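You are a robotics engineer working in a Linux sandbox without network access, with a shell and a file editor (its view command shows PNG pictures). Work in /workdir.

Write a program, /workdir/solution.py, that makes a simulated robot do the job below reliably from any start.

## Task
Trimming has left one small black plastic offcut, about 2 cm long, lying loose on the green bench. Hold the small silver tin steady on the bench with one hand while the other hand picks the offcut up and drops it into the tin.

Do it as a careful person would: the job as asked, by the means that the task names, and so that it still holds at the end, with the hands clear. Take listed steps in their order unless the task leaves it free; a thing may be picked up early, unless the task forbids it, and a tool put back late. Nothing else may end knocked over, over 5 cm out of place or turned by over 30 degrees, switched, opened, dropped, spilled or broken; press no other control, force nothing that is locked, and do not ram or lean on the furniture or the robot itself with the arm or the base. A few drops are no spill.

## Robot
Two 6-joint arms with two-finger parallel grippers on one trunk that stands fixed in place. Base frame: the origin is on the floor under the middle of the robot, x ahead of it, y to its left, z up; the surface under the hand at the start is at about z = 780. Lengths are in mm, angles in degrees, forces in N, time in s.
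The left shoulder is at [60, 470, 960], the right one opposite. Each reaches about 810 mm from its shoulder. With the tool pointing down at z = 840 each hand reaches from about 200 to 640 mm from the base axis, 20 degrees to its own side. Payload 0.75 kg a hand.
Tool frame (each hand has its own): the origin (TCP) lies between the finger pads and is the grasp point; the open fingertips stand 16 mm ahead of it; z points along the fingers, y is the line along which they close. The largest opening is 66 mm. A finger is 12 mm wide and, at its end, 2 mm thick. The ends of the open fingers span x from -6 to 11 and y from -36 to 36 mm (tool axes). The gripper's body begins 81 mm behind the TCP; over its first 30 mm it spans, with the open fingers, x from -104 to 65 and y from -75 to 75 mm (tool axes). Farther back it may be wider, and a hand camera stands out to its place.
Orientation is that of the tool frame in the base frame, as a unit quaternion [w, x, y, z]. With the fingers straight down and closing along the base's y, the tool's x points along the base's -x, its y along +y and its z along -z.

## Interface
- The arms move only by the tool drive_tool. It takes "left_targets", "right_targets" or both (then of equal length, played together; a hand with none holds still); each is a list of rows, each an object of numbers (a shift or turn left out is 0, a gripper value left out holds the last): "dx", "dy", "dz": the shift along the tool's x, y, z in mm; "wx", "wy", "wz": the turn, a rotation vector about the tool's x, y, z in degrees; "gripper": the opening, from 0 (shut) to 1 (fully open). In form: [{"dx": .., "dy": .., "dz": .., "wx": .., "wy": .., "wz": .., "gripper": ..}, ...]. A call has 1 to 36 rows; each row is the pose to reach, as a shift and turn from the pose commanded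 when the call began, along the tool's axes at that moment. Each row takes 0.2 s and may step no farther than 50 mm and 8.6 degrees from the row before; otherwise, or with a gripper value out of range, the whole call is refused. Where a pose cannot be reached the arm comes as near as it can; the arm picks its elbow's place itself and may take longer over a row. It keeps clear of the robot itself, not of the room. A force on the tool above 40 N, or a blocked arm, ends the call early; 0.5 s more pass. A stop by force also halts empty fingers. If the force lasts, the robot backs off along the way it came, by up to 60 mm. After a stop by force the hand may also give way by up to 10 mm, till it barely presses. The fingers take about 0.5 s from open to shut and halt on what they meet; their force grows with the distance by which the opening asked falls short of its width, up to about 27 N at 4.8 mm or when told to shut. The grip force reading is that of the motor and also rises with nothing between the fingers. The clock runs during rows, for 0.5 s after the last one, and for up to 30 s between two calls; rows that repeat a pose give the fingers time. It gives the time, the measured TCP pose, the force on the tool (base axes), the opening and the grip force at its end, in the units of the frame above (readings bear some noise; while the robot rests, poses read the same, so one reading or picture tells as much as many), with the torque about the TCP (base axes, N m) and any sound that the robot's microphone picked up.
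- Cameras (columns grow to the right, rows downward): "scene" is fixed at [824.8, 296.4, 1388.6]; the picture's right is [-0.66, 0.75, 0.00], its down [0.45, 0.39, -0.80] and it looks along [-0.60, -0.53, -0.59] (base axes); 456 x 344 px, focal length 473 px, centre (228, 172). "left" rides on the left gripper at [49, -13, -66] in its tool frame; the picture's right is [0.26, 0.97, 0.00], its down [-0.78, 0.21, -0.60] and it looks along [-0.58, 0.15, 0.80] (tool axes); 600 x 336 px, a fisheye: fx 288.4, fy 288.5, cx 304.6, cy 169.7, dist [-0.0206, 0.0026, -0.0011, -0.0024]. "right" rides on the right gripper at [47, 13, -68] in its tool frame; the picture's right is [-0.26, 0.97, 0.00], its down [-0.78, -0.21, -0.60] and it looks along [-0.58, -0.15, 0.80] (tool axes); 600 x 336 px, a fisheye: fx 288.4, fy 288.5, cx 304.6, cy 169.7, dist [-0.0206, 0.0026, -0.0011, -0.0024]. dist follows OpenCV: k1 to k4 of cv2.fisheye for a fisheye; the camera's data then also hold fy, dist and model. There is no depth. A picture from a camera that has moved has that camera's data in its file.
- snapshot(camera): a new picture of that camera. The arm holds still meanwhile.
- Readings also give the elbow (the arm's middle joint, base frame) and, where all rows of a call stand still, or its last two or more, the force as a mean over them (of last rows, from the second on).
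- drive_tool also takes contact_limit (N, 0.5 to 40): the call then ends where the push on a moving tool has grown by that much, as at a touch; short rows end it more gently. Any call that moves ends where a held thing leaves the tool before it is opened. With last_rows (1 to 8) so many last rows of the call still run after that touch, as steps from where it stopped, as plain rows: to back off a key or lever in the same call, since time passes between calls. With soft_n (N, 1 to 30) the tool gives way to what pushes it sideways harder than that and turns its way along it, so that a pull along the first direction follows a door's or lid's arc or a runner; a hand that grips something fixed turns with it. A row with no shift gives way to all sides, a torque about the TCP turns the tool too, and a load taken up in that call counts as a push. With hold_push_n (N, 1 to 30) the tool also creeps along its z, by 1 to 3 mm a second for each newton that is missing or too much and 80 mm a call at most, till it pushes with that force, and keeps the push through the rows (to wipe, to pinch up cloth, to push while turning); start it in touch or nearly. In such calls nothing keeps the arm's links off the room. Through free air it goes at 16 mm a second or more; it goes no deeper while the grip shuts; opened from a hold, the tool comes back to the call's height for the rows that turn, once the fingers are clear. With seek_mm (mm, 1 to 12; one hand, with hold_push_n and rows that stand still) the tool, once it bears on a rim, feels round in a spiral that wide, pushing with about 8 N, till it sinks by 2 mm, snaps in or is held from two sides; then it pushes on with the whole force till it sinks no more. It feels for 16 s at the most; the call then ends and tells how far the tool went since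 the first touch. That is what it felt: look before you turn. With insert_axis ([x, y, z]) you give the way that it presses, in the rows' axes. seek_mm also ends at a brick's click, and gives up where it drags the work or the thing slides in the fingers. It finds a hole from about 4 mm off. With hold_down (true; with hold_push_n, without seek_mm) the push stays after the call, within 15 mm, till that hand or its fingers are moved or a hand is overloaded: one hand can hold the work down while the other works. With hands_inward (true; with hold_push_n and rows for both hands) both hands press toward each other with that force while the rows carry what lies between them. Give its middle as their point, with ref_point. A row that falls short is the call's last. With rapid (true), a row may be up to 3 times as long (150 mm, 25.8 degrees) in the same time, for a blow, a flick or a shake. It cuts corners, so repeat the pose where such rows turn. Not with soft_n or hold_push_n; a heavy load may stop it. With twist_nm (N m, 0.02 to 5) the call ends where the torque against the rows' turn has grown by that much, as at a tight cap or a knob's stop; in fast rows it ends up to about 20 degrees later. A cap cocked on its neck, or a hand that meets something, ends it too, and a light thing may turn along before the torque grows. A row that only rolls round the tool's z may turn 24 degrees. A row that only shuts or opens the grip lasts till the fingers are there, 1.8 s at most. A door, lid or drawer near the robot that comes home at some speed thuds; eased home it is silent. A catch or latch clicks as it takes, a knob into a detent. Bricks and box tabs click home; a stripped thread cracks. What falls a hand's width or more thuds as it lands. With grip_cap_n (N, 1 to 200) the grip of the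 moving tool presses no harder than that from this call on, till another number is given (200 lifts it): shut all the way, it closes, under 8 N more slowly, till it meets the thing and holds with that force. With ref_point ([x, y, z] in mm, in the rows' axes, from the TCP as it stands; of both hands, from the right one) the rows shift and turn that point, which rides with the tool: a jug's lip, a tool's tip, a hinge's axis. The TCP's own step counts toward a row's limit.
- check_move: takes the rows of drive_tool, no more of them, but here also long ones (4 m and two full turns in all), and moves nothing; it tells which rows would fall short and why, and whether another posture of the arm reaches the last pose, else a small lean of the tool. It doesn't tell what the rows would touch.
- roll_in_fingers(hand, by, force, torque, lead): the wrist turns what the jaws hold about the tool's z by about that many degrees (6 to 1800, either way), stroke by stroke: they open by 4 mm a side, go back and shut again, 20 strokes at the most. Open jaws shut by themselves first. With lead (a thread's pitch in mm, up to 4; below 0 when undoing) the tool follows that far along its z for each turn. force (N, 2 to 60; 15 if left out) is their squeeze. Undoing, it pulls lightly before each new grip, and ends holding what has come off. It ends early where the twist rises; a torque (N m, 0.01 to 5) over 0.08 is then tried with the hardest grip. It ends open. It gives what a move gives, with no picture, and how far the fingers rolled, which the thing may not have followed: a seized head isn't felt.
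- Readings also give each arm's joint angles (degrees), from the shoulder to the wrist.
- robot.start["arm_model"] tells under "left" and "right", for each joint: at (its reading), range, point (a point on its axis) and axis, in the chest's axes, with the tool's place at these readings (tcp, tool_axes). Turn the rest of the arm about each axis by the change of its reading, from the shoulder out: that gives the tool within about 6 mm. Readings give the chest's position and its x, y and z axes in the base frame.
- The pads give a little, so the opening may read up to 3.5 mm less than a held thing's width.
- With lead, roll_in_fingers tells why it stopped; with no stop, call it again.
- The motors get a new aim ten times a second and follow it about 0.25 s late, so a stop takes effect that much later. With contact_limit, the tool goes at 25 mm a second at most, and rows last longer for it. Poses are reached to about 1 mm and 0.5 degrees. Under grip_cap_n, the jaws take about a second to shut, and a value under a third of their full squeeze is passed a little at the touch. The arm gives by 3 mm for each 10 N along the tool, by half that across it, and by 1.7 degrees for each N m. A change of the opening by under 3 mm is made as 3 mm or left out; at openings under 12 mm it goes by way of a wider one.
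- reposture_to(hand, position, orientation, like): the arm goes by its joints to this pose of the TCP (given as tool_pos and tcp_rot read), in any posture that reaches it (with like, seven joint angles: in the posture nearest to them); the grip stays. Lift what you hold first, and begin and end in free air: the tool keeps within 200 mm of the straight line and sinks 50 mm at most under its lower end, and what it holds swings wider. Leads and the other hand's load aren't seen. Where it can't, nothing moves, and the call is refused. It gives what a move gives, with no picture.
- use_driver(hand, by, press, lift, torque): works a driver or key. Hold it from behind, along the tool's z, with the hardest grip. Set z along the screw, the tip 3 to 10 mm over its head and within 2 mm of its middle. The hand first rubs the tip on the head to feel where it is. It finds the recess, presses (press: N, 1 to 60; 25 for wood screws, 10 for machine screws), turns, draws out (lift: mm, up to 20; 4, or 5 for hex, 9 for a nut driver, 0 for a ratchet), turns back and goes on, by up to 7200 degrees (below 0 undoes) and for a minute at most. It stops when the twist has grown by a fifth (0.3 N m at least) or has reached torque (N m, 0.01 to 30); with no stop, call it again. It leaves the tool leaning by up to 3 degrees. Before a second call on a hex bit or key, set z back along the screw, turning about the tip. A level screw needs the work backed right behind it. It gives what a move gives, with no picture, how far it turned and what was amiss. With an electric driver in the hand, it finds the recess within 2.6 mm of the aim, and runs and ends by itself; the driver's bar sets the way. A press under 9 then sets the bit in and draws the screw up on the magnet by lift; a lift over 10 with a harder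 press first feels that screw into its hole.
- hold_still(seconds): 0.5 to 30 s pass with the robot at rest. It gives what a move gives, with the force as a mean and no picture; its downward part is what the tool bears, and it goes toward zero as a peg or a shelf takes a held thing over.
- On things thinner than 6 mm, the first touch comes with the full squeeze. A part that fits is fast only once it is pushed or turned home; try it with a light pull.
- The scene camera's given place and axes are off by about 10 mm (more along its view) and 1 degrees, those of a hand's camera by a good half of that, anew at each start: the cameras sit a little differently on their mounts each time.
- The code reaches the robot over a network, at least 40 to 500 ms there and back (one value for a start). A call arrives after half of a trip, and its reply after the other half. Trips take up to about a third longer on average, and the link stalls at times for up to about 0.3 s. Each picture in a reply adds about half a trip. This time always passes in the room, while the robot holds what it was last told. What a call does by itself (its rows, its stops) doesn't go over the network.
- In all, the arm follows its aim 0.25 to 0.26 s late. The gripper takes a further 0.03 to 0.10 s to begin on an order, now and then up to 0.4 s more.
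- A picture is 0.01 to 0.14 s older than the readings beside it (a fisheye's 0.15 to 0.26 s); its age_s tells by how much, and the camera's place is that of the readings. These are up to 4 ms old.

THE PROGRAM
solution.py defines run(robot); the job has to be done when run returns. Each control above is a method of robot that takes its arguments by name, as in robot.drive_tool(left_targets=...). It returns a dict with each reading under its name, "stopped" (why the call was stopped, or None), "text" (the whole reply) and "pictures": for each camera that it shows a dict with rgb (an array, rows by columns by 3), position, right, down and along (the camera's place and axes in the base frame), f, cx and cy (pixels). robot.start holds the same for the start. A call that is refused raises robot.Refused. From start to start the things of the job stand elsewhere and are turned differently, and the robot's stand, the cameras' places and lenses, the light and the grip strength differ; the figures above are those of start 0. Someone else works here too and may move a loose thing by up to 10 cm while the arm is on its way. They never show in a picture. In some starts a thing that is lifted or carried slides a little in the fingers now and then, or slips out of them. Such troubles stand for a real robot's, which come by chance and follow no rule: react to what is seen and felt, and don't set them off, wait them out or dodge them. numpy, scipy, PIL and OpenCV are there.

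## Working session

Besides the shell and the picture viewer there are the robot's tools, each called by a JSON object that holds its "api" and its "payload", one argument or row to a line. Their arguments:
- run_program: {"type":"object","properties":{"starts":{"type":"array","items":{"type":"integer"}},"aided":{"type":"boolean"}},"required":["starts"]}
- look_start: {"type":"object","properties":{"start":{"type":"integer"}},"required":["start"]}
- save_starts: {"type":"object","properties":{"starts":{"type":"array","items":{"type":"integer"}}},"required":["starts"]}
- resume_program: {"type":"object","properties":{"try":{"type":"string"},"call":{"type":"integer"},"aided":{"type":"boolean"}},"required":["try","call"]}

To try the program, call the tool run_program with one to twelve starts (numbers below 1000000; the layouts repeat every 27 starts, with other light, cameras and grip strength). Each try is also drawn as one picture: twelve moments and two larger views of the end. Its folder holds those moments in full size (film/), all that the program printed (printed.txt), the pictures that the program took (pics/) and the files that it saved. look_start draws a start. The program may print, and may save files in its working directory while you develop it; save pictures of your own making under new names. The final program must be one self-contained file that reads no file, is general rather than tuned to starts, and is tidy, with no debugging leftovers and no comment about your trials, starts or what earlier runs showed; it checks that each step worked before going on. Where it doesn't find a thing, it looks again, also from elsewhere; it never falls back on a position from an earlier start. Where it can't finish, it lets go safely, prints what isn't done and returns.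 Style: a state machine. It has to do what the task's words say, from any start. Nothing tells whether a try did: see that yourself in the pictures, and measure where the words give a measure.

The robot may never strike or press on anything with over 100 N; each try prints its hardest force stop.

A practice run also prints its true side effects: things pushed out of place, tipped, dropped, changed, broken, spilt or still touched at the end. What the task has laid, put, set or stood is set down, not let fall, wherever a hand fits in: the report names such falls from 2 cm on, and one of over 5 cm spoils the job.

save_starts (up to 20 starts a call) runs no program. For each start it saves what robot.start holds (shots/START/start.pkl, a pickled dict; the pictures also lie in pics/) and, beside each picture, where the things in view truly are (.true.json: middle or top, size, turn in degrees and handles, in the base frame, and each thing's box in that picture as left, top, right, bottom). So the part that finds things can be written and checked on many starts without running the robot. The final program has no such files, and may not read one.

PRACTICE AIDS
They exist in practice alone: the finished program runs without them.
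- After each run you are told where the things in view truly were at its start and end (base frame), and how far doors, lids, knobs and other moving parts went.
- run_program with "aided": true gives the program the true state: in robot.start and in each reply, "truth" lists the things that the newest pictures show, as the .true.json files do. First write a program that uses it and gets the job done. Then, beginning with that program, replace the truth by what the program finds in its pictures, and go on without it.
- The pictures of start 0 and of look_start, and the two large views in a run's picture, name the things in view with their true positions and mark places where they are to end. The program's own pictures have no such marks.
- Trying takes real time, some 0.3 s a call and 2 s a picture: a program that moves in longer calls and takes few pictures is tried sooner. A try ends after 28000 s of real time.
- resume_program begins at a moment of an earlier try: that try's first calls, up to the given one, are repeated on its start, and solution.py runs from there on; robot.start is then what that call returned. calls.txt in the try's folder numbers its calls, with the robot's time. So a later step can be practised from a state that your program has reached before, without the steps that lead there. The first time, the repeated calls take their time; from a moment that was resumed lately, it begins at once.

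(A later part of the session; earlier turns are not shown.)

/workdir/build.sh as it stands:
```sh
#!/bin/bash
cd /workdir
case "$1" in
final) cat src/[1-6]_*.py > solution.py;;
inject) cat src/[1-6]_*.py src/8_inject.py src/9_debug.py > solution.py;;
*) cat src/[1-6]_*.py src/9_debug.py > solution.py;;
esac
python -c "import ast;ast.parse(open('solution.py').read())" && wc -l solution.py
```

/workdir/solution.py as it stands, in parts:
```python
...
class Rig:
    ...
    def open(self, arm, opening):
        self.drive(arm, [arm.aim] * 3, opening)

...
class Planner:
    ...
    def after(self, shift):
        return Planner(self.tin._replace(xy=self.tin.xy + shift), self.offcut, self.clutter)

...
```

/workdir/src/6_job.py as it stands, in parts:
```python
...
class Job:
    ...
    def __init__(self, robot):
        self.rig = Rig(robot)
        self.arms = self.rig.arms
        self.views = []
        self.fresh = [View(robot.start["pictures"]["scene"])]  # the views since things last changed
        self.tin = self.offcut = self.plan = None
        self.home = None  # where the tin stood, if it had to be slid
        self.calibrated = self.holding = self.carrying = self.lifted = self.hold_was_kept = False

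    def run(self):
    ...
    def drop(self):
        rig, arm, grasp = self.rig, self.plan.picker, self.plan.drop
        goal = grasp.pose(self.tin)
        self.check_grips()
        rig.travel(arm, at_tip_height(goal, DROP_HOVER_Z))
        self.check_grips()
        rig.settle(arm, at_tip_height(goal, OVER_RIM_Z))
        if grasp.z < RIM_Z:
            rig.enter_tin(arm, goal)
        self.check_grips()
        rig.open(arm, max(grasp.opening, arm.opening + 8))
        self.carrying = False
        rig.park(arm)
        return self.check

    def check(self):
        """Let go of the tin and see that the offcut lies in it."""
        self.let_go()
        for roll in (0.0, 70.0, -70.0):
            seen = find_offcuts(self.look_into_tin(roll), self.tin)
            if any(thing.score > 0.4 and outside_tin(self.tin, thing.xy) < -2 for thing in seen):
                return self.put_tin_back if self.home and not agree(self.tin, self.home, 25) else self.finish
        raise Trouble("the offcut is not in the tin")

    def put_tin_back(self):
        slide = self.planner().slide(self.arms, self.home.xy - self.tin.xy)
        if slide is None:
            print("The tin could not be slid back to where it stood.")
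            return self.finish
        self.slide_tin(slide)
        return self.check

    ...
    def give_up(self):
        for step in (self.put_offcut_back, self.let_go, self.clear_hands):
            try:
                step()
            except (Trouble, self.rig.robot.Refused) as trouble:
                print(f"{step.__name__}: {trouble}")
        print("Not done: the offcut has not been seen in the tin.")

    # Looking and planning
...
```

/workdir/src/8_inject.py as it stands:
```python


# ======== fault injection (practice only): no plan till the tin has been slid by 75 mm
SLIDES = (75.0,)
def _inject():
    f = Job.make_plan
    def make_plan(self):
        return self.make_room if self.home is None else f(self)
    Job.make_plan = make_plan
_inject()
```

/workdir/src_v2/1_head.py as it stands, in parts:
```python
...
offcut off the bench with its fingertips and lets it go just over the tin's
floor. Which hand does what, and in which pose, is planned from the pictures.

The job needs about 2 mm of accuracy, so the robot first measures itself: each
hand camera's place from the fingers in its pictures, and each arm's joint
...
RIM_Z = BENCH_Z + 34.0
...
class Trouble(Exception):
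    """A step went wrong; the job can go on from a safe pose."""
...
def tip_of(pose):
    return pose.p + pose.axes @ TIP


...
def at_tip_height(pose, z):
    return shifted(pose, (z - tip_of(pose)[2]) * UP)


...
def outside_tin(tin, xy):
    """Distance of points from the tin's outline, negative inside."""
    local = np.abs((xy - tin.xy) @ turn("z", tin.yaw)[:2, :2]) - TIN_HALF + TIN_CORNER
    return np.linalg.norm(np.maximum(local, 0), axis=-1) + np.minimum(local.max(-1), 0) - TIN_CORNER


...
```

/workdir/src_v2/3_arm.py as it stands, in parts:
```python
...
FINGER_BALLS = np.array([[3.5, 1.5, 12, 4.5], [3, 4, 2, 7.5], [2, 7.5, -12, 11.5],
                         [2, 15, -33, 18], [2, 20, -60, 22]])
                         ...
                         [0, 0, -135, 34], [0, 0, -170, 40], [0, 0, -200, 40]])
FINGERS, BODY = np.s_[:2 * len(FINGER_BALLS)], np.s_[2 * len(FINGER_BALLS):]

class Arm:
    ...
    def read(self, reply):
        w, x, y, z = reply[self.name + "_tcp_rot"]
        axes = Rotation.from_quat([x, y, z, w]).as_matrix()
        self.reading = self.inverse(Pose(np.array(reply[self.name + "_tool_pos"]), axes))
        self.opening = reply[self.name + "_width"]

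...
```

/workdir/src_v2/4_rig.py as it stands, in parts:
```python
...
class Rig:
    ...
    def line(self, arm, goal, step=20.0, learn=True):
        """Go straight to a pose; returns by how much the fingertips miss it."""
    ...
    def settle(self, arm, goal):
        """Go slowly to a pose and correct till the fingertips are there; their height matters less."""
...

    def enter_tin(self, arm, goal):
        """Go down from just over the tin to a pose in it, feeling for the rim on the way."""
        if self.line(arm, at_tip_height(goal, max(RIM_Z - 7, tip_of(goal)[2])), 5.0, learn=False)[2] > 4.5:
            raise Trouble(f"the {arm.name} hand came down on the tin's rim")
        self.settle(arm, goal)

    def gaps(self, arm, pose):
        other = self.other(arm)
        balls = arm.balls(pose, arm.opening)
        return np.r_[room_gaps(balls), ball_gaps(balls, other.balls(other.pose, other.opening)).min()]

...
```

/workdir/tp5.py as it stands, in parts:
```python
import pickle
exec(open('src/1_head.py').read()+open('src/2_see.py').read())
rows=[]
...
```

```bash
cd /workdir && python - <<'EOF'
p='src/3_arm.py'; s=open(p).read()
s=s.replace("FINGERS, BODY = np.s_[:2 * len(FINGER_BALLS)], np.s_[2 * len(FINGER_BALLS):]","BODY = np.s_[2 * len(FINGER_BALLS):]  # an arm's balls without the fingers'")
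open(p,'w').write(s)
p='src/1_head.py'; s=open(p).read()
s=s.replace("""floor. Which hand does what, and in which pose, is planned from the pictures.
""","""floor. Which hand does what, and in which pose, is planned from the pictures.
A tin that only one hand can reach is first slid nearer, and slid back after.
""")
open(p,'w').write(s)
p='src/6_job.py'; s=open(p).read()
s=s.replace("""        self.calibrated = self.holding = self.carrying = self.lifted = self.hold_was_kept = False
""","""        self.calibrated = self.holding = self.hold_was_kept = False
        self.carrying = self.lifted = self.seen_in_tin = False
""")
s=s.replace("""            if any(thing.score > 0.4 and outside_tin(self.tin, thing.xy) < -2 for thing in seen):
                return self.put_tin_back""","""            self.seen_in_tin = any(thing.score > 0.4 and outside_tin(self.tin, thing.xy) < -2 for thing in seen)
            if self.seen_in_tin:
                return self.put_tin_back""")
s=s.replace("""        print("Not done: the offcut has not been seen in the tin.")
""","""        if self.seen_in_tin:
            print("Not done: the offcut is in the tin, but the tin or a hand is not back in its place.")
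        else:
            print("Not done: the offcut has not been seen in the tin.")
""")
s=s.replace("""            print("The tin could not be slid back to where it stood.")""","""            print("Not done: the tin could not be slid back to where it stood.")""")
open(p,'w').write(s)
EOF
./build.sh final && awk 'length>120{print FILENAME": "FNR": "length}' solution.py; tail -c 300 solution.py; grep -n "open(\|pickle\|truth" solution.py
```

```text
1260 solution.py
, DROP_OPENING)
        self.rig.rise(arm)

    def let_go(self):
        self.holding, self.fresh = False, []
        for arm in self.arms:
            self.withdraw(arm)

    def clear_hands(self):
        for arm in self.arms:
            self.rig.park(arm)


def run(robot):
    Job(robot).run()
473:    def wide_open(self):
643:    def open(self, arm, opening):
1059:        rig.open(arm, max(grasp.opening, arm.opening + 8))
1103:            rig.open(arm, self.plan.pick.opening)
1211:        rig.open(arm, grasp.opening)
1246:            self.rig.open(arm, DROP_OPENING)
```

{"api": "run_program", "payload": {
  "starts": [108,109,110,111,112,113,114,115,116,117,118,119]
}}

```text
start 108: the program ran to its end; ended at 97 s after 50 calls; force stops 0; side effects: none; picture: runs/017_start108/film.png
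truly, at the start (base frame, mm): offcut tin middle [419.0, -40.0, 797.0], turned 78.0 degrees; plastic offcut middle [539.0, -209.0, 783.0], turned -78.0 degrees; plastic frame middle [655.0, -243.0, 798.0], turned -94.0 degrees; black nipper handle middle [656.0, -41.0, 785.0], turned to 20.0 degrees (shut 0.0, open 20.0); sprue nippers middle [663.0, -83.0, 785.0], turned 6.0 degrees
truly, at the end (base frame, mm): offcut tin middle [421.0, -42.0, 797.0], turned 78.0 degrees; plastic offcut middle [431.0, -59.0, 787.0], turned -102.0 degrees
truly, parts that move: black nipper handle turns from 0 (shut) to 20 (open) degrees: 20 at the start, 20 to 20 on the way, 20 at the end
Done: the offcut is in the tin.

start 109: the program ran to its end; ended at 106 s after 46 calls; force stops 0; side effects: none; picture: runs/017_start109/film.png
truly, at the start (base frame, mm): offcut tin middle [313.0, 114.0, 797.0], turned -50.0 degrees; plastic offcut middle [282.0, -66.0, 783.0], turned -71.0 degrees; plastic frame middle [555.0, -193.0, 798.0], turned -94.0 degrees; black nipper handle middle [556.0, 191.0, 785.0], turned to 20.0 degrees (shut 0.0, open 20.0); sprue nippers middle [563.0, 149.0, 785.0], turned 6.0 degrees
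truly, at the end (base frame, mm): offcut tin middle [313.0, 114.0, 797.0], turned -50.0 degrees; plastic offcut middle [310.0, 96.0, 787.0], turned -85.0 degrees; black nipper handle middle [556.0, 191.0, 785.0], turned to 20.0 degrees (shut 0.0, open 20.0); plastic frame middle [555.0, -193.0, 798.0], turned -94.0 degrees; top drawer middle [376.0, -525.0, 650.0], slid to 0.0 (shut 0.0, open 380.0)
truly, parts that move: black nipper handle turns from 0 (shut) to 20 (open) degrees: 20 at the start, 20 to 20 on the way, 20 at the end; top drawer slides from 0 (shut) to 380 (open) mm: 0 at the start, 0 to 0 on the way, 0 at the end
Done: the offcut is in the tin.

start 110: the program ran to its end; ended at 102 s after 47 calls; force stops 0; side effects: none; picture: runs/017_start110/film.png
truly, at the start (base frame, mm): offcut tin middle [302.0, 30.0, 797.0], turned 105.0 degrees; plastic offcut middle [302.0, -240.0, 783.0], turned 5.0 degrees; sprue nippers middle [473.0, 101.0, 785.0], turned 6.0 degrees; black nipper handle middle [466.0, 143.0, 785.0], turned to 20.0 degrees (shut 0.0, open 20.0); plastic frame middle [605.0, -193.0, 798.0], turned -94.0 degrees; blue wiping cloth middle [615.0, -570.0, 783.0], its own corners [[551.0, -513.0, 781.0], [550.0, -519.0, 783.0], [553.0, -519.0, 784.0], [556.0, -514.0, 786.0]], 27% lying open; top drawer middle [426.0, -525.0, 650.0], slid to 0.0 (shut 0.0, open 380.0); gauge switch middle [810.0, -312.0, 833.0], slid to 0.0 (shut 0.0, open 18.0)
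truly, at the end (base frame, mm): offcut tin middle [302.0, 30.0, 797.0], turned 105.0 degrees; plastic offcut middle [291.0, 8.0, 787.0], turned 15.0 degrees; black nipper handle middle [466.0, 143.0, 785.0], turned to 20.0 degrees (shut 0.0, open 20.0); sprue nippers middle [473.0, 101.0, 785.0], turned 6.0 degrees
truly, parts that move: black nipper handle turns from 0 (shut) to 20 (open) degrees: 20 at the start, 20 to 20 on the way, 20 at the end; top drawer slides from 0 (shut) to 380 (open) mm: 0 at the start, 0 to 0 on the way, 0 at the end; gauge switch slides from 0 (shut) to 18 (open) mm: 0 at the start, 0 to 0 on the way, 0 at the end; middle drawer slides from 0 (shut) to 380 (open) mm: 0 at the start, 0 to 0 on the way, 0 at the end
Done: the offcut is in the tin.

start 111: the program ran to its end; ended at 108 s after 58 calls; force stops 0; side effects: none; picture: runs/017_start111/film.png
truly, at the start (base frame, mm): offcut tin middle [354.0, 80.0, 797.0], turned 13.0 degrees; plastic offcut middle [516.0, -60.0, 783.0], turned -87.0 degrees; plastic frame middle [605.0, -193.0, 798.0], turned -94.0 degrees; sprue nippers middle [669.0, 101.0, 785.0], turned 6.0 degrees; black nipper handle middle [662.0, 143.0, 785.0], turned to 20.0 degrees (shut 0.0, open 20.0)
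truly, at the end (base frame, mm): offcut tin middle [384.0, 150.0, 797.0], turned 14.0 degrees; plastic offcut middle [371.0, 128.0, 787.0], turned -108.0 degrees; plastic frame middle [605.0, -193.0, 798.0], turned -94.0 degrees
truly, parts that move: black nipper handle turns from 0 (shut) to 20 (open) degrees: 20 at the start, 20 to 20 on the way, 20 at the end
hold_tin: the tin is no longer where it was
Done: the offcut is in the tin.

start 112: the program ran to its end; ended at 163 s after 80 calls; force stops 0; side effects: none; picture: runs/017_start112/film.png
truly, at the start (base frame, mm): offcut tin middle [415.0, 181.0, 797.0], turned 33.0 degrees; plastic offcut middle [524.0, 124.0, 783.0], turned -179.0 degrees; black nipper handle middle [606.0, 296.0, 785.0], turned to 20.0 degrees (shut 0.0, open 20.0); sprue nippers middle [613.0, 254.0, 785.0], turned 6.0 degrees; stretch film roll middle [630.0, 710.0, 905.0], turned -90.0 degrees; plastic frame middle [605.0, -193.0, 798.0], turned -94.0 degrees
truly, at the end (base frame, mm): offcut tin middle [415.0, 175.0, 797.0], turned 31.0 degrees; plastic offcut middle [414.0, 209.0, 787.0], turned 1.0 degrees; black nipper handle middle [606.0, 296.0, 785.0], turned to 20.0 degrees (shut 0.0, open 20.0); sprue nippers middle [613.0, 254.0, 785.0], turned 6.0 degrees
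truly, parts that move: black nipper handle turns from 0 (shut) to 20 (open) degrees: 20 at the start, 20 to 20 on the way, 20 at the end
drop: the left hand came down on the tin's rim
drop: the left hand came down on the tin's rim
Done: the offcut is in the tin.

start 113: the program ran to its end; ended at 98 s after 47 calls; force stops 0; side effects: none; picture: runs/017_start113/film.png
truly, at the start (base frame, mm): offcut tin middle [437.0, 87.0, 797.0], turned -36.0 degrees; plastic offcut middle [386.0, -68.0, 783.0], turned 90.0 degrees; black nipper handle middle [606.0, 75.0, 785.0], turned to 20.0 degrees (shut 0.0, open 20.0); sprue nippers middle [613.0, 33.0, 785.0], turned 6.0 degrees; plastic frame middle [605.0, -193.0, 798.0], turned -94.0 degrees
truly, at the end (base frame, mm): offcut tin middle [437.0, 87.0, 797.0], turned -36.0 degrees; plastic offcut middle [430.0, 46.0, 787.0], turned 53.0 degrees; plastic frame middle [605.0, -193.0, 798.0], turned -94.0 degrees
truly, parts that move: black nipper handle turns from 0 (shut) to 20 (open) degrees: 20 at the start, 20 to 20 on the way, 20 at the end
Done: the offcut is in the tin.

start 114: the program ran to its end; ended at 104 s after 50 calls; force stops 0; side effects: none; picture: runs/017_start114/film.png
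truly, at the start (base frame, mm): offcut tin middle [462.0, -99.0, 797.0], turned 170.0 degrees; plastic offcut middle [540.0, -218.0, 783.0], turned -162.0 degrees; black nipper handle middle [656.0, 32.0, 785.0], turned to 20.0 degrees (shut 0.0, open 20.0); sprue nippers middle [663.0, -10.0, 785.0], turned 6.0 degrees; plastic frame middle [655.0, -243.0, 798.0], turned -94.0 degrees
truly, at the end (base frame, mm): offcut tin middle [462.0, -99.0, 797.0], turned 170.0 degrees; plastic offcut middle [463.0, -101.0, 787.0], turned -101.0 degrees
truly, parts that move: black nipper handle turns from 0 (shut) to 20 (open) degrees: 20 at the start, 20 to 20 on the way, 20 at the end
Done: the offcut is in the tin.

start 115: the program ran to its end; ended at 102 s after 49 calls; force stops 0; side effects: none; picture: runs/017_start115/film.png
truly, at the start (base frame, mm): offcut tin middle [317.0, -49.0, 797.0], turned 153.0 degrees; plastic offcut middle [491.0, -324.0, 783.0], turned -84.0 degrees; plastic frame middle [555.0, -193.0, 798.0], turned -94.0 degrees; blue wiping cloth middle [565.0, -570.0, 783.0], its own corners [[501.0, -513.0, 781.0], [500.0, -519.0, 783.0], [503.0, -519.0, 784.0], [506.0, -514.0, 786.0]], 27% lying open; sprue nippers middle [563.0, -6.0, 785.0], turned 6.0 degrees; black nipper handle middle [556.0, 35.0, 785.0], turned to 20.0 degrees (shut 0.0, open 20.0); top drawer middle [376.0, -525.0, 650.0], slid to 0.0 (shut 0.0, open 380.0); count key middle [487.0, -759.0, 824.0], slid to -0.0 (shut 0.0, open 5.0); gauge switch middle [760.0, -312.0, 833.0], slid to 0.0 (shut 0.0, open 18.0)
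truly, at the end (base frame, mm): offcut tin middle [317.0, -50.0, 797.0], turned 153.0 degrees; plastic offcut middle [294.0, -55.0, 787.0], turned 3.0 degrees; plastic frame middle [555.0, -193.0, 798.0], turned -94.0 degrees; top drawer middle [376.0, -525.0, 650.0], slid to 0.0 (shut 0.0, open 380.0)
truly, parts that move: black nipper handle turns from 0 (shut) to 20 (open) degrees: 20 at the start, 20 to 20 on the way, 20 at the end; top drawer slides from 0 (shut) to 380 (open) mm: 0 at the start, 0 to 0 on the way, 0 at the end; count key slides from 0 (shut) to 5 (open) mm: -0 at the start, -0 to -0 on the way, -0 at the end; gauge switch slides from 0 (shut) to 18 (open) mm: 0 at the start, 0 to 0 on the way, 0 at the end; kitchen scale tare button slides from 0 (shut) to 2 (open) mm: -0 at the start, -0 to -0 on the way, -0 at the end
Done: the offcut is in the tin.

start 116: the program ran to its end; ended at 105 s after 49 calls; force stops 0; side effects: none; picture: runs/017_start116/film.png
truly, at the start (base frame, mm): offcut tin middle [352.0, -12.0, 797.0], turned 174.0 degrees; plastic offcut middle [543.0, -308.0, 783.0], turned -178.0 degrees
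truly, at the end (base frame, mm): offcut tin middle [351.0, -12.0, 797.0], turned 174.0 degrees; plastic offcut middle [337.0, -24.0, 787.0], turned -159.0 degrees
truly, parts that move: black nipper handle turns from 0 (shut) to 20 (open) degrees: 20 at the start, 20 to 20 on the way, 20 at the end; top drawer slides from 0 (shut) to 380 (open) mm: 0 at the start, 0 to 0 on the way, 0 at the end; gauge switch slides from 0 (shut) to 18 (open) mm: 0 at the start, 0 to 0 on the way, 0 at the end
Done: the offcut is in the tin.

start 117: the program ran to its end; ended at 106 s after 47 calls; force stops 0; side effects: none; picture: runs/017_start117/film.png
truly, at the start (base frame, mm): offcut tin middle [343.0, 48.0, 797.0], turned 170.0 degrees; plastic offcut middle [374.0, -103.0, 783.0], turned 151.0 degrees; black nipper handle middle [531.0, 93.0, 785.0], turned to 20.0 degrees (shut 0.0, open 20.0); sprue nippers middle [538.0, 52.0, 785.0], turned 6.0 degrees
truly, at the end (base frame, mm): offcut tin middle [343.0, 47.0, 797.0], turned 170.0 degrees; plastic offcut middle [328.0, 33.0, 787.0], turned 170.0 degrees; black nipper handle middle [531.0, 93.0, 785.0], turned to 20.0 degrees (shut 0.0, open 20.0)
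truly, parts that move: black nipper handle turns from 0 (shut) to 20 (open) degrees: 20 at the start, 20 to 20 on the way, 20 at the end
Done: the offcut is in the tin.

start 118: the program ran to its end; ended at 112 s after 52 calls; force stops 0; side effects: none; picture: runs/017_start118/film.png
truly, at the start (base frame, mm): offcut tin middle [369.0, -125.0, 797.0], turned -14.0 degrees; plastic offcut middle [371.0, -237.0, 783.0], turned -168.0 degrees; plastic frame middle [605.0, -193.0, 798.0], turned -94.0 degrees; sprue nippers middle [613.0, 7.0, 785.0], turned 6.0 degrees; black nipper handle middle [606.0, 48.0, 785.0], turned to 20.0 degrees (shut 0.0, open 20.0); blue wiping cloth middle [615.0, -570.0, 783.0], its own corners [[551.0, -513.0, 781.0], [550.0, -519.0, 783.0], [553.0, -519.0, 784.0], [556.0, -514.0, 786.0]], 27% lying open; top drawer middle [426.0, -525.0, 650.0], slid to 0.0 (shut 0.0, open 380.0)
truly, at the end (base frame, mm): offcut tin middle [369.0, -125.0, 797.0], turned -14.0 degrees; plastic offcut middle [378.0, -148.0, 787.0], turned -21.0 degrees
truly, parts that move: black nipper handle turns from 0 (shut) to 20 (open) degrees: 20 at the start, 20 to 20 on the way, 20 at the end; top drawer slides from 0 (shut) to 380 (open) mm: 0 at the start, 0 to 0 on the way, 0 at the end
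Done: the offcut is in the tin.

start 119: the program ran to its end; ended at 99 s after 49 calls; force stops 0; side effects: none; picture: runs/017_start119/film.png
truly, at the start (base frame, mm): offcut tin middle [315.0, 84.0, 797.0], turned 149.0 degrees; plastic offcut middle [262.0, -233.0, 783.0], turned 159.0 degrees; plastic frame middle [555.0, -143.0, 798.0], turned -94.0 degrees; black nipper handle middle [556.0, 49.0, 785.0], turned to 20.0 degrees (shut 0.0, open 20.0); sprue nippers middle [563.0, 7.0, 785.0], turned 6.0 degrees; blue wiping cloth middle [565.0, -520.0, 783.0], its own corners [[501.0, -463.0, 781.0], [500.0, -469.0, 783.0], [503.0, -469.0, 784.0], [506.0, -464.0, 786.0]], 27% lying open
truly, at the end (base frame, mm): offcut tin middle [315.0, 83.0, 797.0], turned 149.0 degrees; plastic offcut middle [297.0, 81.0, 787.0], turned -176.0 degrees; top drawer middle [376.0, -475.0, 650.0], slid to 0.0 (shut 0.0, open 380.0); plastic frame middle [555.0, -143.0, 798.0], turned -94.0 degrees; blue wiping cloth middle [565.0, -520.0, 783.0], its own corners [[501.0, -463.0, 781.0], [500.0, -469.0, 783.0], [503.0, -469.0, 784.0], [506.0, -464.0, 786.0]], 27% lying open
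truly, parts that move: black nipper handle turns from 0 (shut) to 20 (open) degrees: 20 at the start, 20 to 20 on the way, 20 at the end; top drawer slides from 0 (shut) to 380 (open) mm: 0 at the start, 0 to 0 on the way, 0 at the end; middle drawer slides from 0 (shut) to 380 (open) mm: 0 at the start, 0 to 0 on the way, 0 at the end
Done: the offcut is in the tin.
```

View /workdir/runs/017_start112/film.png

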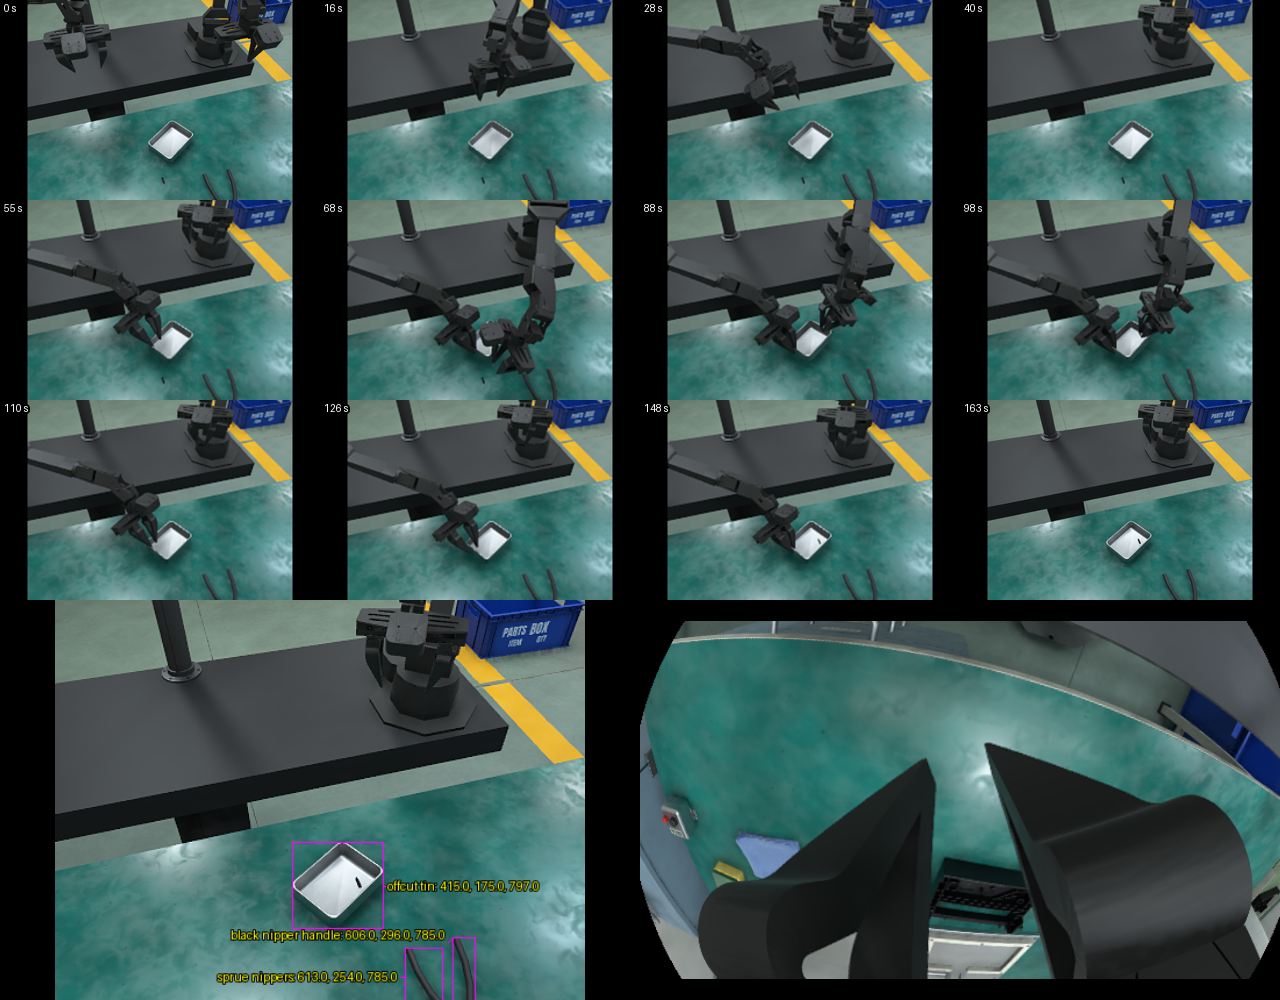

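```bash
cd /workdir && ls runs/017_start112 runs/017_start112/pics | head -70; cut -c1-220 runs/017_start112/calls.txt | sed -n 30,82p
```

```text
runs/017_start112:
calls.txt
film
film.png
pics
printed.txt
solution.py

runs/017_start112/pics:
000_left.json
000_left.png
000_right.json
000_right.png
000_scene.json
000_scene.png
004_left.json
004_left.png
006_left.json
006_left.png
010_left.json
010_left.png
014_right.json
014_right.png
017_right.json
017_right.png
021_right.json
021_right.png
025_left.json
025_left.png
029_right.json
029_right.png
033_right.json
033_right.png
042_left.json
042_left.png
072_right.json
072_right.png
074_right.json
074_right.png
077_right.json
077_right.png
080_right.json
080_right.png
101_left.json
101_left.png
30 64.5 s drive_tool
31 68.4 s drive_tool
32 68.5 s snapshot
33 70.2 s drive_tool
34 71.7 s drive_tool
35 73.4 s drive_tool
36 74.8 s drive_tool
37 77.5 s drive_tool
38 79.8 s drive_tool
39 84.7 s drive_tool
40 87.8 s drive_tool
41 89.3 s drive_tool
42 90.4 s drive_tool
43 91.8 s drive_tool
44 93.1 s drive_tool
45 95.4 s drive_tool
46 96.9 s drive_tool
47 98.4 s drive_tool
48 99.7 s drive_tool
49 101.1 s drive_tool
50 102.8 s drive_tool
51 104.1 s drive_tool
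52 109.0 s drive_tool
53 110.1 s drive_tool
54 112.5 s drive_tool
55 112.6 s snapshot
56 115.3 s drive_tool
57 115.5 s snapshot
58 119.1 s drive_tool
59 119.2 s snapshot
60 122.4 s drive_tool
61 124.1 s drive_tool
62 124.2 s snapshot
63 126.0 s drive_tool
64 127.3 s drive_tool
65 130.4 s drive_tool
66 131.5 s drive_tool
67 136.3 s drive_tool
68 137.4 s drive_tool
69 138.9 s drive_tool
70 140.4 s drive_tool
71 141.9 s drive_tool
72 143.4 s drive_tool
73 148.2 s drive_tool
74 149.3 s drive_tool
75 150.8 s drive_tool
76 152.7 s drive_tool
77 157.2 s drive_tool
78 159.9 s drive_tool
79 160.1 s snapshot
80 163.3 s drive_tool
```

```bash
cd /workdir && cp solution.py /tmp/final_v1.py && ./build.sh
```

```text
1334 solution.py
```

{"api": "run_program", "payload": {
  "starts": [112],
  "aided": true
}}

```text
start 112: the program ran to its end; ended at 116 s after 55 calls; force stops 0; side effects: none; picture: runs/018_start112/film.png
truly, at the start (base frame, mm): offcut tin middle [415.0, 181.0, 797.0], turned 33.0 degrees; plastic offcut middle [524.0, 124.0, 783.0], turned -179.0 degrees; black nipper handle middle [606.0, 296.0, 785.0], turned to 20.0 degrees (shut 0.0, open 20.0); sprue nippers middle [613.0, 254.0, 785.0], turned 6.0 degrees; stretch film roll middle [630.0, 710.0, 905.0], turned -90.0 degrees; plastic frame middle [605.0, -193.0, 798.0], turned -94.0 degrees
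truly, at the end (base frame, mm): offcut tin middle [414.0, 181.0, 797.0], turned 32.0 degrees; plastic offcut middle [412.0, 214.0, 787.0], turned 5.0 degrees; black nipper handle middle [606.0, 296.0, 785.0], turned to 20.0 degrees (shut 0.0, open 20.0); sprue nippers middle [613.0, 254.0, 785.0], turned 6.0 degrees
truly, parts that move: black nipper handle turns from 0 (shut) to 20 (open) degrees: 20 at the start, 20 to 20 on the way, 20 at the end
   shut r width 2.3 tip [443.9 130.9 794.9] F [4.4, 9.2, 6.6]
   shut l width 18.2 tip [531.1 120.5 785.1] F [4.1, -1.5, 6.3]
Done: the offcut is in the tin.
end t 116.1 calls 55 cpu 8
```

```bash
cd /workdir && sed -n '/== make_plan/,$p' runs/018_start112/full.txt | cut -c1-220
```

```text
== make_plan t 43.6 call 19
   plan left None
   plan right (208, (array([-58.4,   8.2]), 797.0, 270, 42), (90, 30), (array([ 32., -17.]), 810.0, 330, -20))
== hold_tin t 43.6 call 19
   travel l [ 250.  330. 1020.] miss [0.7 0.  3.6] q [ -36.  102. -109.    0.   82.   -6.] gaps [187. 184. 349. 506.]
   travel r [438.2 124.5 861.7] miss [-0.1  0.6 -0.9] q [ 63.  18. -27. -27.  47.  42.] gaps [ 25. 176. 234. 182.]
   sighting 22 True guess 1.00 walls 3 [420.9 183.6] 123.1 misfit 0 truth [415.0, 181.0, 797.0] 33.0 [-0.  -0.   0.1  0.7 -1.7  2.1 -0.2 -0.1  0. ] mount 0.97
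   line r tip [445.9 130.2 822. ] miss [-0.4  1.4 -1. ] rot [-0.2  0.2 -0.2] F [3.0, 6.3, 4.8] lag [ 0.2  1.3 -1.6 -0.1]
   there 25 True truth [415.0, 181.0, 797.0] 33.0
   line r tip [445.9 130.2 807. ] miss [-1.  -0.  -0.7] rot [-0.2  0.3 -0.1] F [0.2, 2.7, 4.5] lag [ 0.2  1.3 -1.6 -0.1]
   line r tip [445.9 130.2 797. ] miss [0.8 1.3 4.2] rot [-0.  -0.4  0.5] F [-10.3, -21.5, 4.3] lag [ 0.3  1.4 -1.6  0.3]
   line r tip [445.9 130.2 797. ] miss [-0.7 -0.4 -1.9] rot [-0.   0.1  0.2] F [0.7, 3.6, 5.2] lag [ 0.3  1.1 -1.6  0.2]
   shut r width 2.3 tip [443.9 130.9 794.9] F [4.4, 9.2, 6.6]
   line r tip [443.9 130.9 791.9] miss [0.1 0.3 3.1] rot [ 0.  -0.1 -0. ] F [-11.8, -28.1, 6.9] lag [ 0.3  1.1 -1.6  0.2]
== pick t 64.5 call 30
   travel l [528.2 160.4 854.9] miss [ 0.5  1.5 -6.8] q [-24.  38. -64. -33.  56.  80.] gaps [ 11. 295.  92.  31.]
   offcut 32 (array([529.7, 122.3]), -177, np.float64(0.81)) truth [524.0, 124.0, 783.0] -179.0
   line l tip [528.8 138.5 810.6] miss [ 0.1  1.5 -5. ] rot [0.3 0.4 0.2] F [-10.4, 5.9, 4.3] lag [ 0.1  0.6 -1.6 -0.1]
   line l tip [529.7 122.3 792.5] miss [ 0.   0.8 -1.4] rot [ 0.3  0.3 -0.3] F [-18.0, 10.4, 4.2] lag [-0.1  0.6 -1.6  0.2]
   line l tip [529.7 122.3 781. ] miss [ 2.2 -0.1  4.4] rot [-0.4 -0.   0.1] F [5.7, -1.3, 6.4] lag [-0.1  0.6 -1.6  0.2]
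   line l tip [529.7 122.3 779. ] miss [ 2.3 -0.3  6.3] rot [-0.4 -0.2  0.2] F [2.8, -0.4, 7.8] lag [-0.1  0.6 -1.6  0.2]
   shut l width 18.2 tip [531.1 120.5 785.1] F [4.1, -1.5, 6.3]
   line l tip [527.8 154.7 838.8] miss [-2.2  1.  -4.9] rot [0.5 0.4 0. ] F [20.1, -9.4, -4.7] lag [-0.1  0.5 -1.9  0.2]
== drop t 79.6 call 38
   grips [18.2, 2.3] truth [413.0, 182.0, 799.0] 34.0 truth [520.0, 158.0, 833.0] -179.0
   travel l [417.2 228.7 856.3] miss [ 1.8 -1.1  3.6] q [ -26.   60.  -97.  -25.   46. -103.] gaps [ 25. 200. 203.  35.]
   grips [18.2, 2.3] truth [413.0, 182.0, 799.0] 34.0 truth [415.0, 216.0, 845.0] 5.0
   line l tip [417.7 219.7 822. ] miss [ 3.4 -1.2  6. ] rot [ 1.   0.3 -0.1] F [4.1, -2.7, 5.8] lag [ 0.4  0.6 -1.8  0.2]
   line l tip [417.7 219.7 822. ] miss [-0.8 -0.2  1.1] rot [-0.   0.3 -0.4] F [3.0, -3.3, 4.7] lag [ 0.6  0.4 -1.8  0.2]
   line l tip [417.7 219.7 810. ] miss [ 0.6 -1.3  1. ] rot [0.1 0.2 0.4] F [3.1, -1.2, 6.6] lag [ 0.6  0.4 -1.8  0.2]
   line l tip [417.7 219.7 810. ] miss [-0.  -1.3 -0.2] rot [ 0.1 -0.2  0.5] F [-2.1, 1.1, 5.7] lag [ 0.6  0.5 -1.8  0.2]
   grips [18.2, 2.3] truth [413.0, 182.0, 799.0] 34.0 truth [412.0, 216.0, 809.0] 5.0
   line l tip [416.3 217.6 835.3] miss [-3.2  2.  -0.4] rot [-0.6 -0.2 -0.1] F [-2.7, 0.4, -9.4] lag [ 0.6  0.4 -1.6 -0.1]
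   travel l [ 250.  330. 1020.] miss [-1.6 -1.1  4.1] q [ -37.  103. -109.   -0.   82.   -6.] gaps [187. 187. 352. 216.]
== check t 101.3 call 48
   line r tip [445.9 131.7 836.2] miss [-1.2 -1.4 -9.9] rot [ 0.3  1.  -0.6] F [5.1, 11.2, -6.9] lag [ 0.1  1.2 -2.3  0.6]
   line r tip [444.7 130.4 836.2] miss [0.2 0.7 0.3] rot [-0.1 -0.3  0.1] F [8.0, 19.1, -6.0] lag [ 0.1  1.2 -2.2  0.4]
   travel r [ 250. -330. 1020.] miss [-3.6 -3.7  2.7] q [  36.  104. -110.    1.   82.    6.] gaps [186. 186. 354. 508.]
   travel l [431.  175.6 974.6] miss [-1.2 -1.2 -6.1] q [-39.  37. -35.   0. 113.   0.] gaps [134. 263. 151. 365.]
   sighting 54 True guess 0.95 walls 4 [419.8 181.6] 122.1 misfit 0 truth [414.0, 181.0, 797.0] 32.0 [-1.1  0.5 -0.7  2.3 -2.9 -0.8  0.   0.2 -0. ] mount 1.00
== finish t 112.8 call 54
   travel l [ 250.  330. 1020.] miss [-1.7 -0.1  5.1] q [ -37.  103. -109.   -0.   82.   -7.] gaps [188. 185. 352. 509.]
Done: the offcut is in the tin.
```

```bash
cd /workdir && for d in runs/01[2-8]_*; do [ -f $d/full.txt ] && echo "$d $(grep -m1 '   plan [a-z]* (' $d/full.txt >/dev/null; grep 'grips' $d/full.txt | tail -1 | cut -c1-75) | $(grep -B3 '== hold_tin' $d/full.txt | grep '   plan' | grep -v None | tail -2| sed 's/array//g' | cut -c9-60 | tr '\n' ' ')"; done
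```

```text
runs/012_start11    grips [2.2, 4.2] truth [315.0, 83.0, 797.0] 149.0 truth [292.0, 79.0, 81 | left (46, (([ 58.4, -11.2]), 797.0, 270, -30), (180, 
runs/012_start12    grips [2.4, 4.0] truth [408.0, -36.0, 797.0] -145.0 truth [415.0, -77.0, | left (59, (([ 58.4, -11.2]), 797.0, 270, -30), (0, - 
runs/012_start16    grips [2.6, 4.3] truth [446.0, 79.0, 797.0] -96.0 truth [429.0, 64.0, 81 | left (47, (([-58.4, -11.2]), 797.0, 270, -30), (180, 
runs/012_start19    grips [2.4, 4.3] truth [401.0, 74.0, 797.0] 60.0 truth [402.0, 48.0, 812 | left (43, (([ 58.4, -11.2]), 797.0, 270, -30), (180, 
runs/012_start21    grips [2.3, 4.2] truth [389.0, -49.0, 797.0] -5.0 truth [387.0, -82.0, 8 | left (52, (([ 26.2, -43.4]), 797.0, 0, -30), (180, 0 
runs/012_start3    grips [2.2, 4.1] truth [354.0, 79.0, 798.0] 13.0 truth [338.0, 59.0, 809 | left (61, (([ 58.4, -11.2]), 797.0, 270, -30), (180, 
runs/013_start22    grips [2.5, 4.2] truth [381.0, 164.0, 797.0] -154.0 truth [372.0, 137.0, | right (170, (([58.4,  8.2]), 797.0, 270, 42), (180,  left (48, (([ 58.4, -11.2]), 797.0, 270, -30), (0, 0 
runs/013_start25    grips [2.4, 4.2] truth [361.0, 12.0, 797.0] 57.0 truth [376.0, 0.0, 814. | left (53, (([ 28.7, -43.4]), 797.0, 0, -20), (0, 0), 
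runs/013_start26    grips [2.4, 4.2] truth [479.0, 36.0, 797.0] 138.0 truth [468.0, -1.0, 81 | left (46, (([28.7, 43.4]), 797.0, 0, -20), (0, 0), ( 
runs/013_start27    grips [2.5, 4.0] truth [419.0, -40.0, 797.0] 79.0 truth [431.0, -63.0, 8 | left (59, (([ 58.4, -11.2]), 797.0, 270, -30), (0, - 
runs/013_start28    grips [2.3, 4.0] truth [313.0, 114.0, 797.0] -50.0 truth [311.0, 91.0, 8 | left (48, (([26.2, 43.4]), 797.0, 0, -30), (0, 0), ( right (168, (([ 5.2, 43.4]), 797.0, 0, 42), (180, 10 
runs/013_start29    grips [2.2, 4.1] truth [302.0, 31.0, 797.0] 105.0 truth [290.0, 8.0, 814 | left (53, (([26.2, 43.4]), 797.0, 0, -30), (180, 0), 
runs/013_start31    grips [18.0, 2.4] truth [414.0, 182.0, 797.0] 33.0 truth [411.0, 218.0,  | right (209, (([-58.4,   8.2]), 797.0, 270, 42), (90, 
runs/013_start32    grips [2.2, 4.0] truth [436.0, 88.0, 797.0] -35.0 truth [429.0, 48.0, 81 | left (44, (([28.7, 43.4]), 797.0, 0, -20), (0, 0), ( 
runs/013_start33    grips [2.4, 4.0] truth [462.0, -99.0, 798.0] 171.0 truth [461.0, -104.0, | left (57, (([26.2, 43.4]), 797.0, 0, -30), (180, 0), 
runs/013_start34    grips [2.2, 4.0] truth [317.0, -49.0, 797.0] 153.0 truth [313.0, -55.0,  | left (54, (([28.7, 43.4]), 797.0, 0, -20), (0, 0), ( 
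runs/013_start35    grips [2.5, 4.0] truth [353.0, -14.0, 798.0] 175.0 truth [333.0, -28.0,  | left (53, (([ 26.2, -43.4]), 797.0, 0, -30), (180, 0 
runs/013_start36    grips [2.2, 4.1] truth [343.0, 47.0, 797.0] 170.0 truth [323.0, 34.0, 81 | left (47, (([ 58.4, -11.2]), 797.0, 270, -30), (180, 
runs/014_start37    grips [2.4, 3.7] truth [369.0, -125.0, 798.0] -15.0 truth [368.0, -237.0 | left (54, (([58.4, 11.2]), 797.0, 90, -30), (180, 0) 
runs/014_start38    grips [2.4, 4.3] truth [315.0, 84.0, 797.0] 149.0 truth [283.0, 65.0, 81 | left (47, (([ 58.4, -11.2]), 797.0, 270, -30), (180, 
runs/014_start39    grips [2.3, 4.0] truth [325.0, -90.0, 797.0] -143.0 truth [331.0, -124.0 | left (59, (([ 58.4, -11.2]), 797.0, 270, -30), (0, - left (61, (([ 58.4, -11.2]), 797.0, 270, -30), (0, 0 
runs/014_start40    grips [2.4, 4.3] truth [309.0, 23.0, 797.0] -180.0 truth [397.0, -47.0,  | left (62, (([ 26.2, -43.4]), 797.0, 0, -30), (180, - right (136, (([58.4,  8.2]), 797.0, 270, 42), (180,  
runs/014_start41    grips [2.3, 18.2] truth [413.0, 152.0, 797.0] -93.0 truth [393.0, 135.0, | left (46, (([-58.4,  11.2]), 797.0, 90, -30), (0, 0) left (50, (([26.2, 43.4]), 797.0, 0, -30), (0, 0), ( 
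runs/014_start42    grips [2.3, 4.2] truth [467.0, -83.0, 798.0] 101.0 truth [438.0, -189.0, | left (52, (([-28.7,  43.4]), 797.0, 180, -20), (0, 0 left (73, (([-58.4,  11.2]), 797.0, 90, -30), (180,  
runs/014_start43    grips [2.4, 3.9] truth [446.0, 79.0, 798.0] -95.0 truth [429.0, 61.0, 81 | left (47, (([58.4, 11.2]), 797.0, 90, -30), (180, 0) 
runs/014_start44    grips [2.3, 4.3] truth [314.0, 147.0, 798.0] -136.0 truth [312.0, 126.0, | left (45, (([ 58.4, -11.2]), 797.0, 270, -30), (180, right (99, (([58.4, 10.2]), 797.0, 270, 34), (180, - 
runs/015_start13    grips [2.3, 4.1] truth [296.0, 112.0, 797.0] -179.0 truth [278.0, 95.0,  | left (47, (([ 58.4, -11.2]), 797.0, 270, -30), (180, right (100, (([-58.4,  13.7]), 797.0, 90, -20), (180 
runs/015_start20    grips [2.2, 4.1] truth [505.0, 122.0, 797.0] 27.0 truth [514.0, 107.0, 8 | left (67, (([ 28.7, -43.4]), 797.0, 0, -20), (0, 0), right (117, (([-58.4,   8.2]), 797.0, 270, 42), (0,  
runs/015_start4  | right (87, (([-58.4,  11.2]), 797.0, 90, -30), (180, 
runs/015_start7    grips [2.5, 4.2] truth [276.0, -132.0, 797.0] 153.0 truth [284.0, -157.0 | left (55, (([26.2, 43.4]), 797.0, 0, -30), (0, 0), ( 
runs/016_start13    grips [2.3, 4.1] truth [309.0, 94.0, 798.0] -179.0 truth [291.0, 81.0, 8 | left (45, (([ 58.4, -11.2]), 797.0, 270, -30), (180, right (155, (([-58.4,   8.2]), 797.0, 270, 42), (150 
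runs/016_start20    grips [2.2, 4.1] truth [451.0, 80.0, 798.0] 27.0 truth [442.0, 56.0, 812 | left (57, (([ 58.4, -11.2]), 797.0, 270, -30), (0, 0 right (78, (([-26.2,  43.4]), 797.0, 180, -30), (0,  
runs/016_start4    grips [4.2, 2.5] truth [342.0, 180.0, 798.0] 34.0 truth [338.0, 218.0, 8 | right (64, (([-58.4,  11.2]), 797.0, 90, -30), (180, 
runs/016_start7    grips [2.5, 4.2] truth [418.0, 72.0, 798.0] 154.0 truth [393.0, 65.0, 81 | left (49, (([ 26.2, -43.4]), 797.0, 0, -30), (0, 0), 
runs/018_start112    grips [18.2, 2.3] truth [413.0, 182.0, 799.0] 34.0 truth [412.0, 216.0,  | right (208, (([-58.4,   8.2]), 797.0, 270, 42), (90, 
```

```bash
cd /workdir && python - <<'EOF'
p='src/4_rig.py'; s=open(p).read()
a=s.index("    def enter_tin(self"); b=s.index("    def gaps(self")
s=s[:a]+'''    def enter_tin(self, arm, goal):
        """Go down from just over the tin to a pose deep in it, feeling for the rim on the way."""
        for depth in (7.0, 10.0):
            self.line(arm, at_tip_height(goal, RIM_Z - depth), 5.0, learn=False)
            if tip_of(arm.pose)[2] < RIM_Z - 2.5:
                return self.settle(arm, goal)
        raise Trouble(f"the {arm.name} hand does not get down past the tin's rim")

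'''+s[b:]
open(p,'w').write(s)
p='src/6_job.py'; s=open(p).read()
s=s.replace("""        if grasp.z < RIM_Z:
            rig.enter_tin(arm, goal)
""","""        if grasp.z < RIM_Z - 10:
            rig.enter_tin(arm, goal)
        else:
            rig.settle(arm, goal)
""")
open(p,'w').write(s)
EOF
./build.sh
```

```text
1338 solution.py
```

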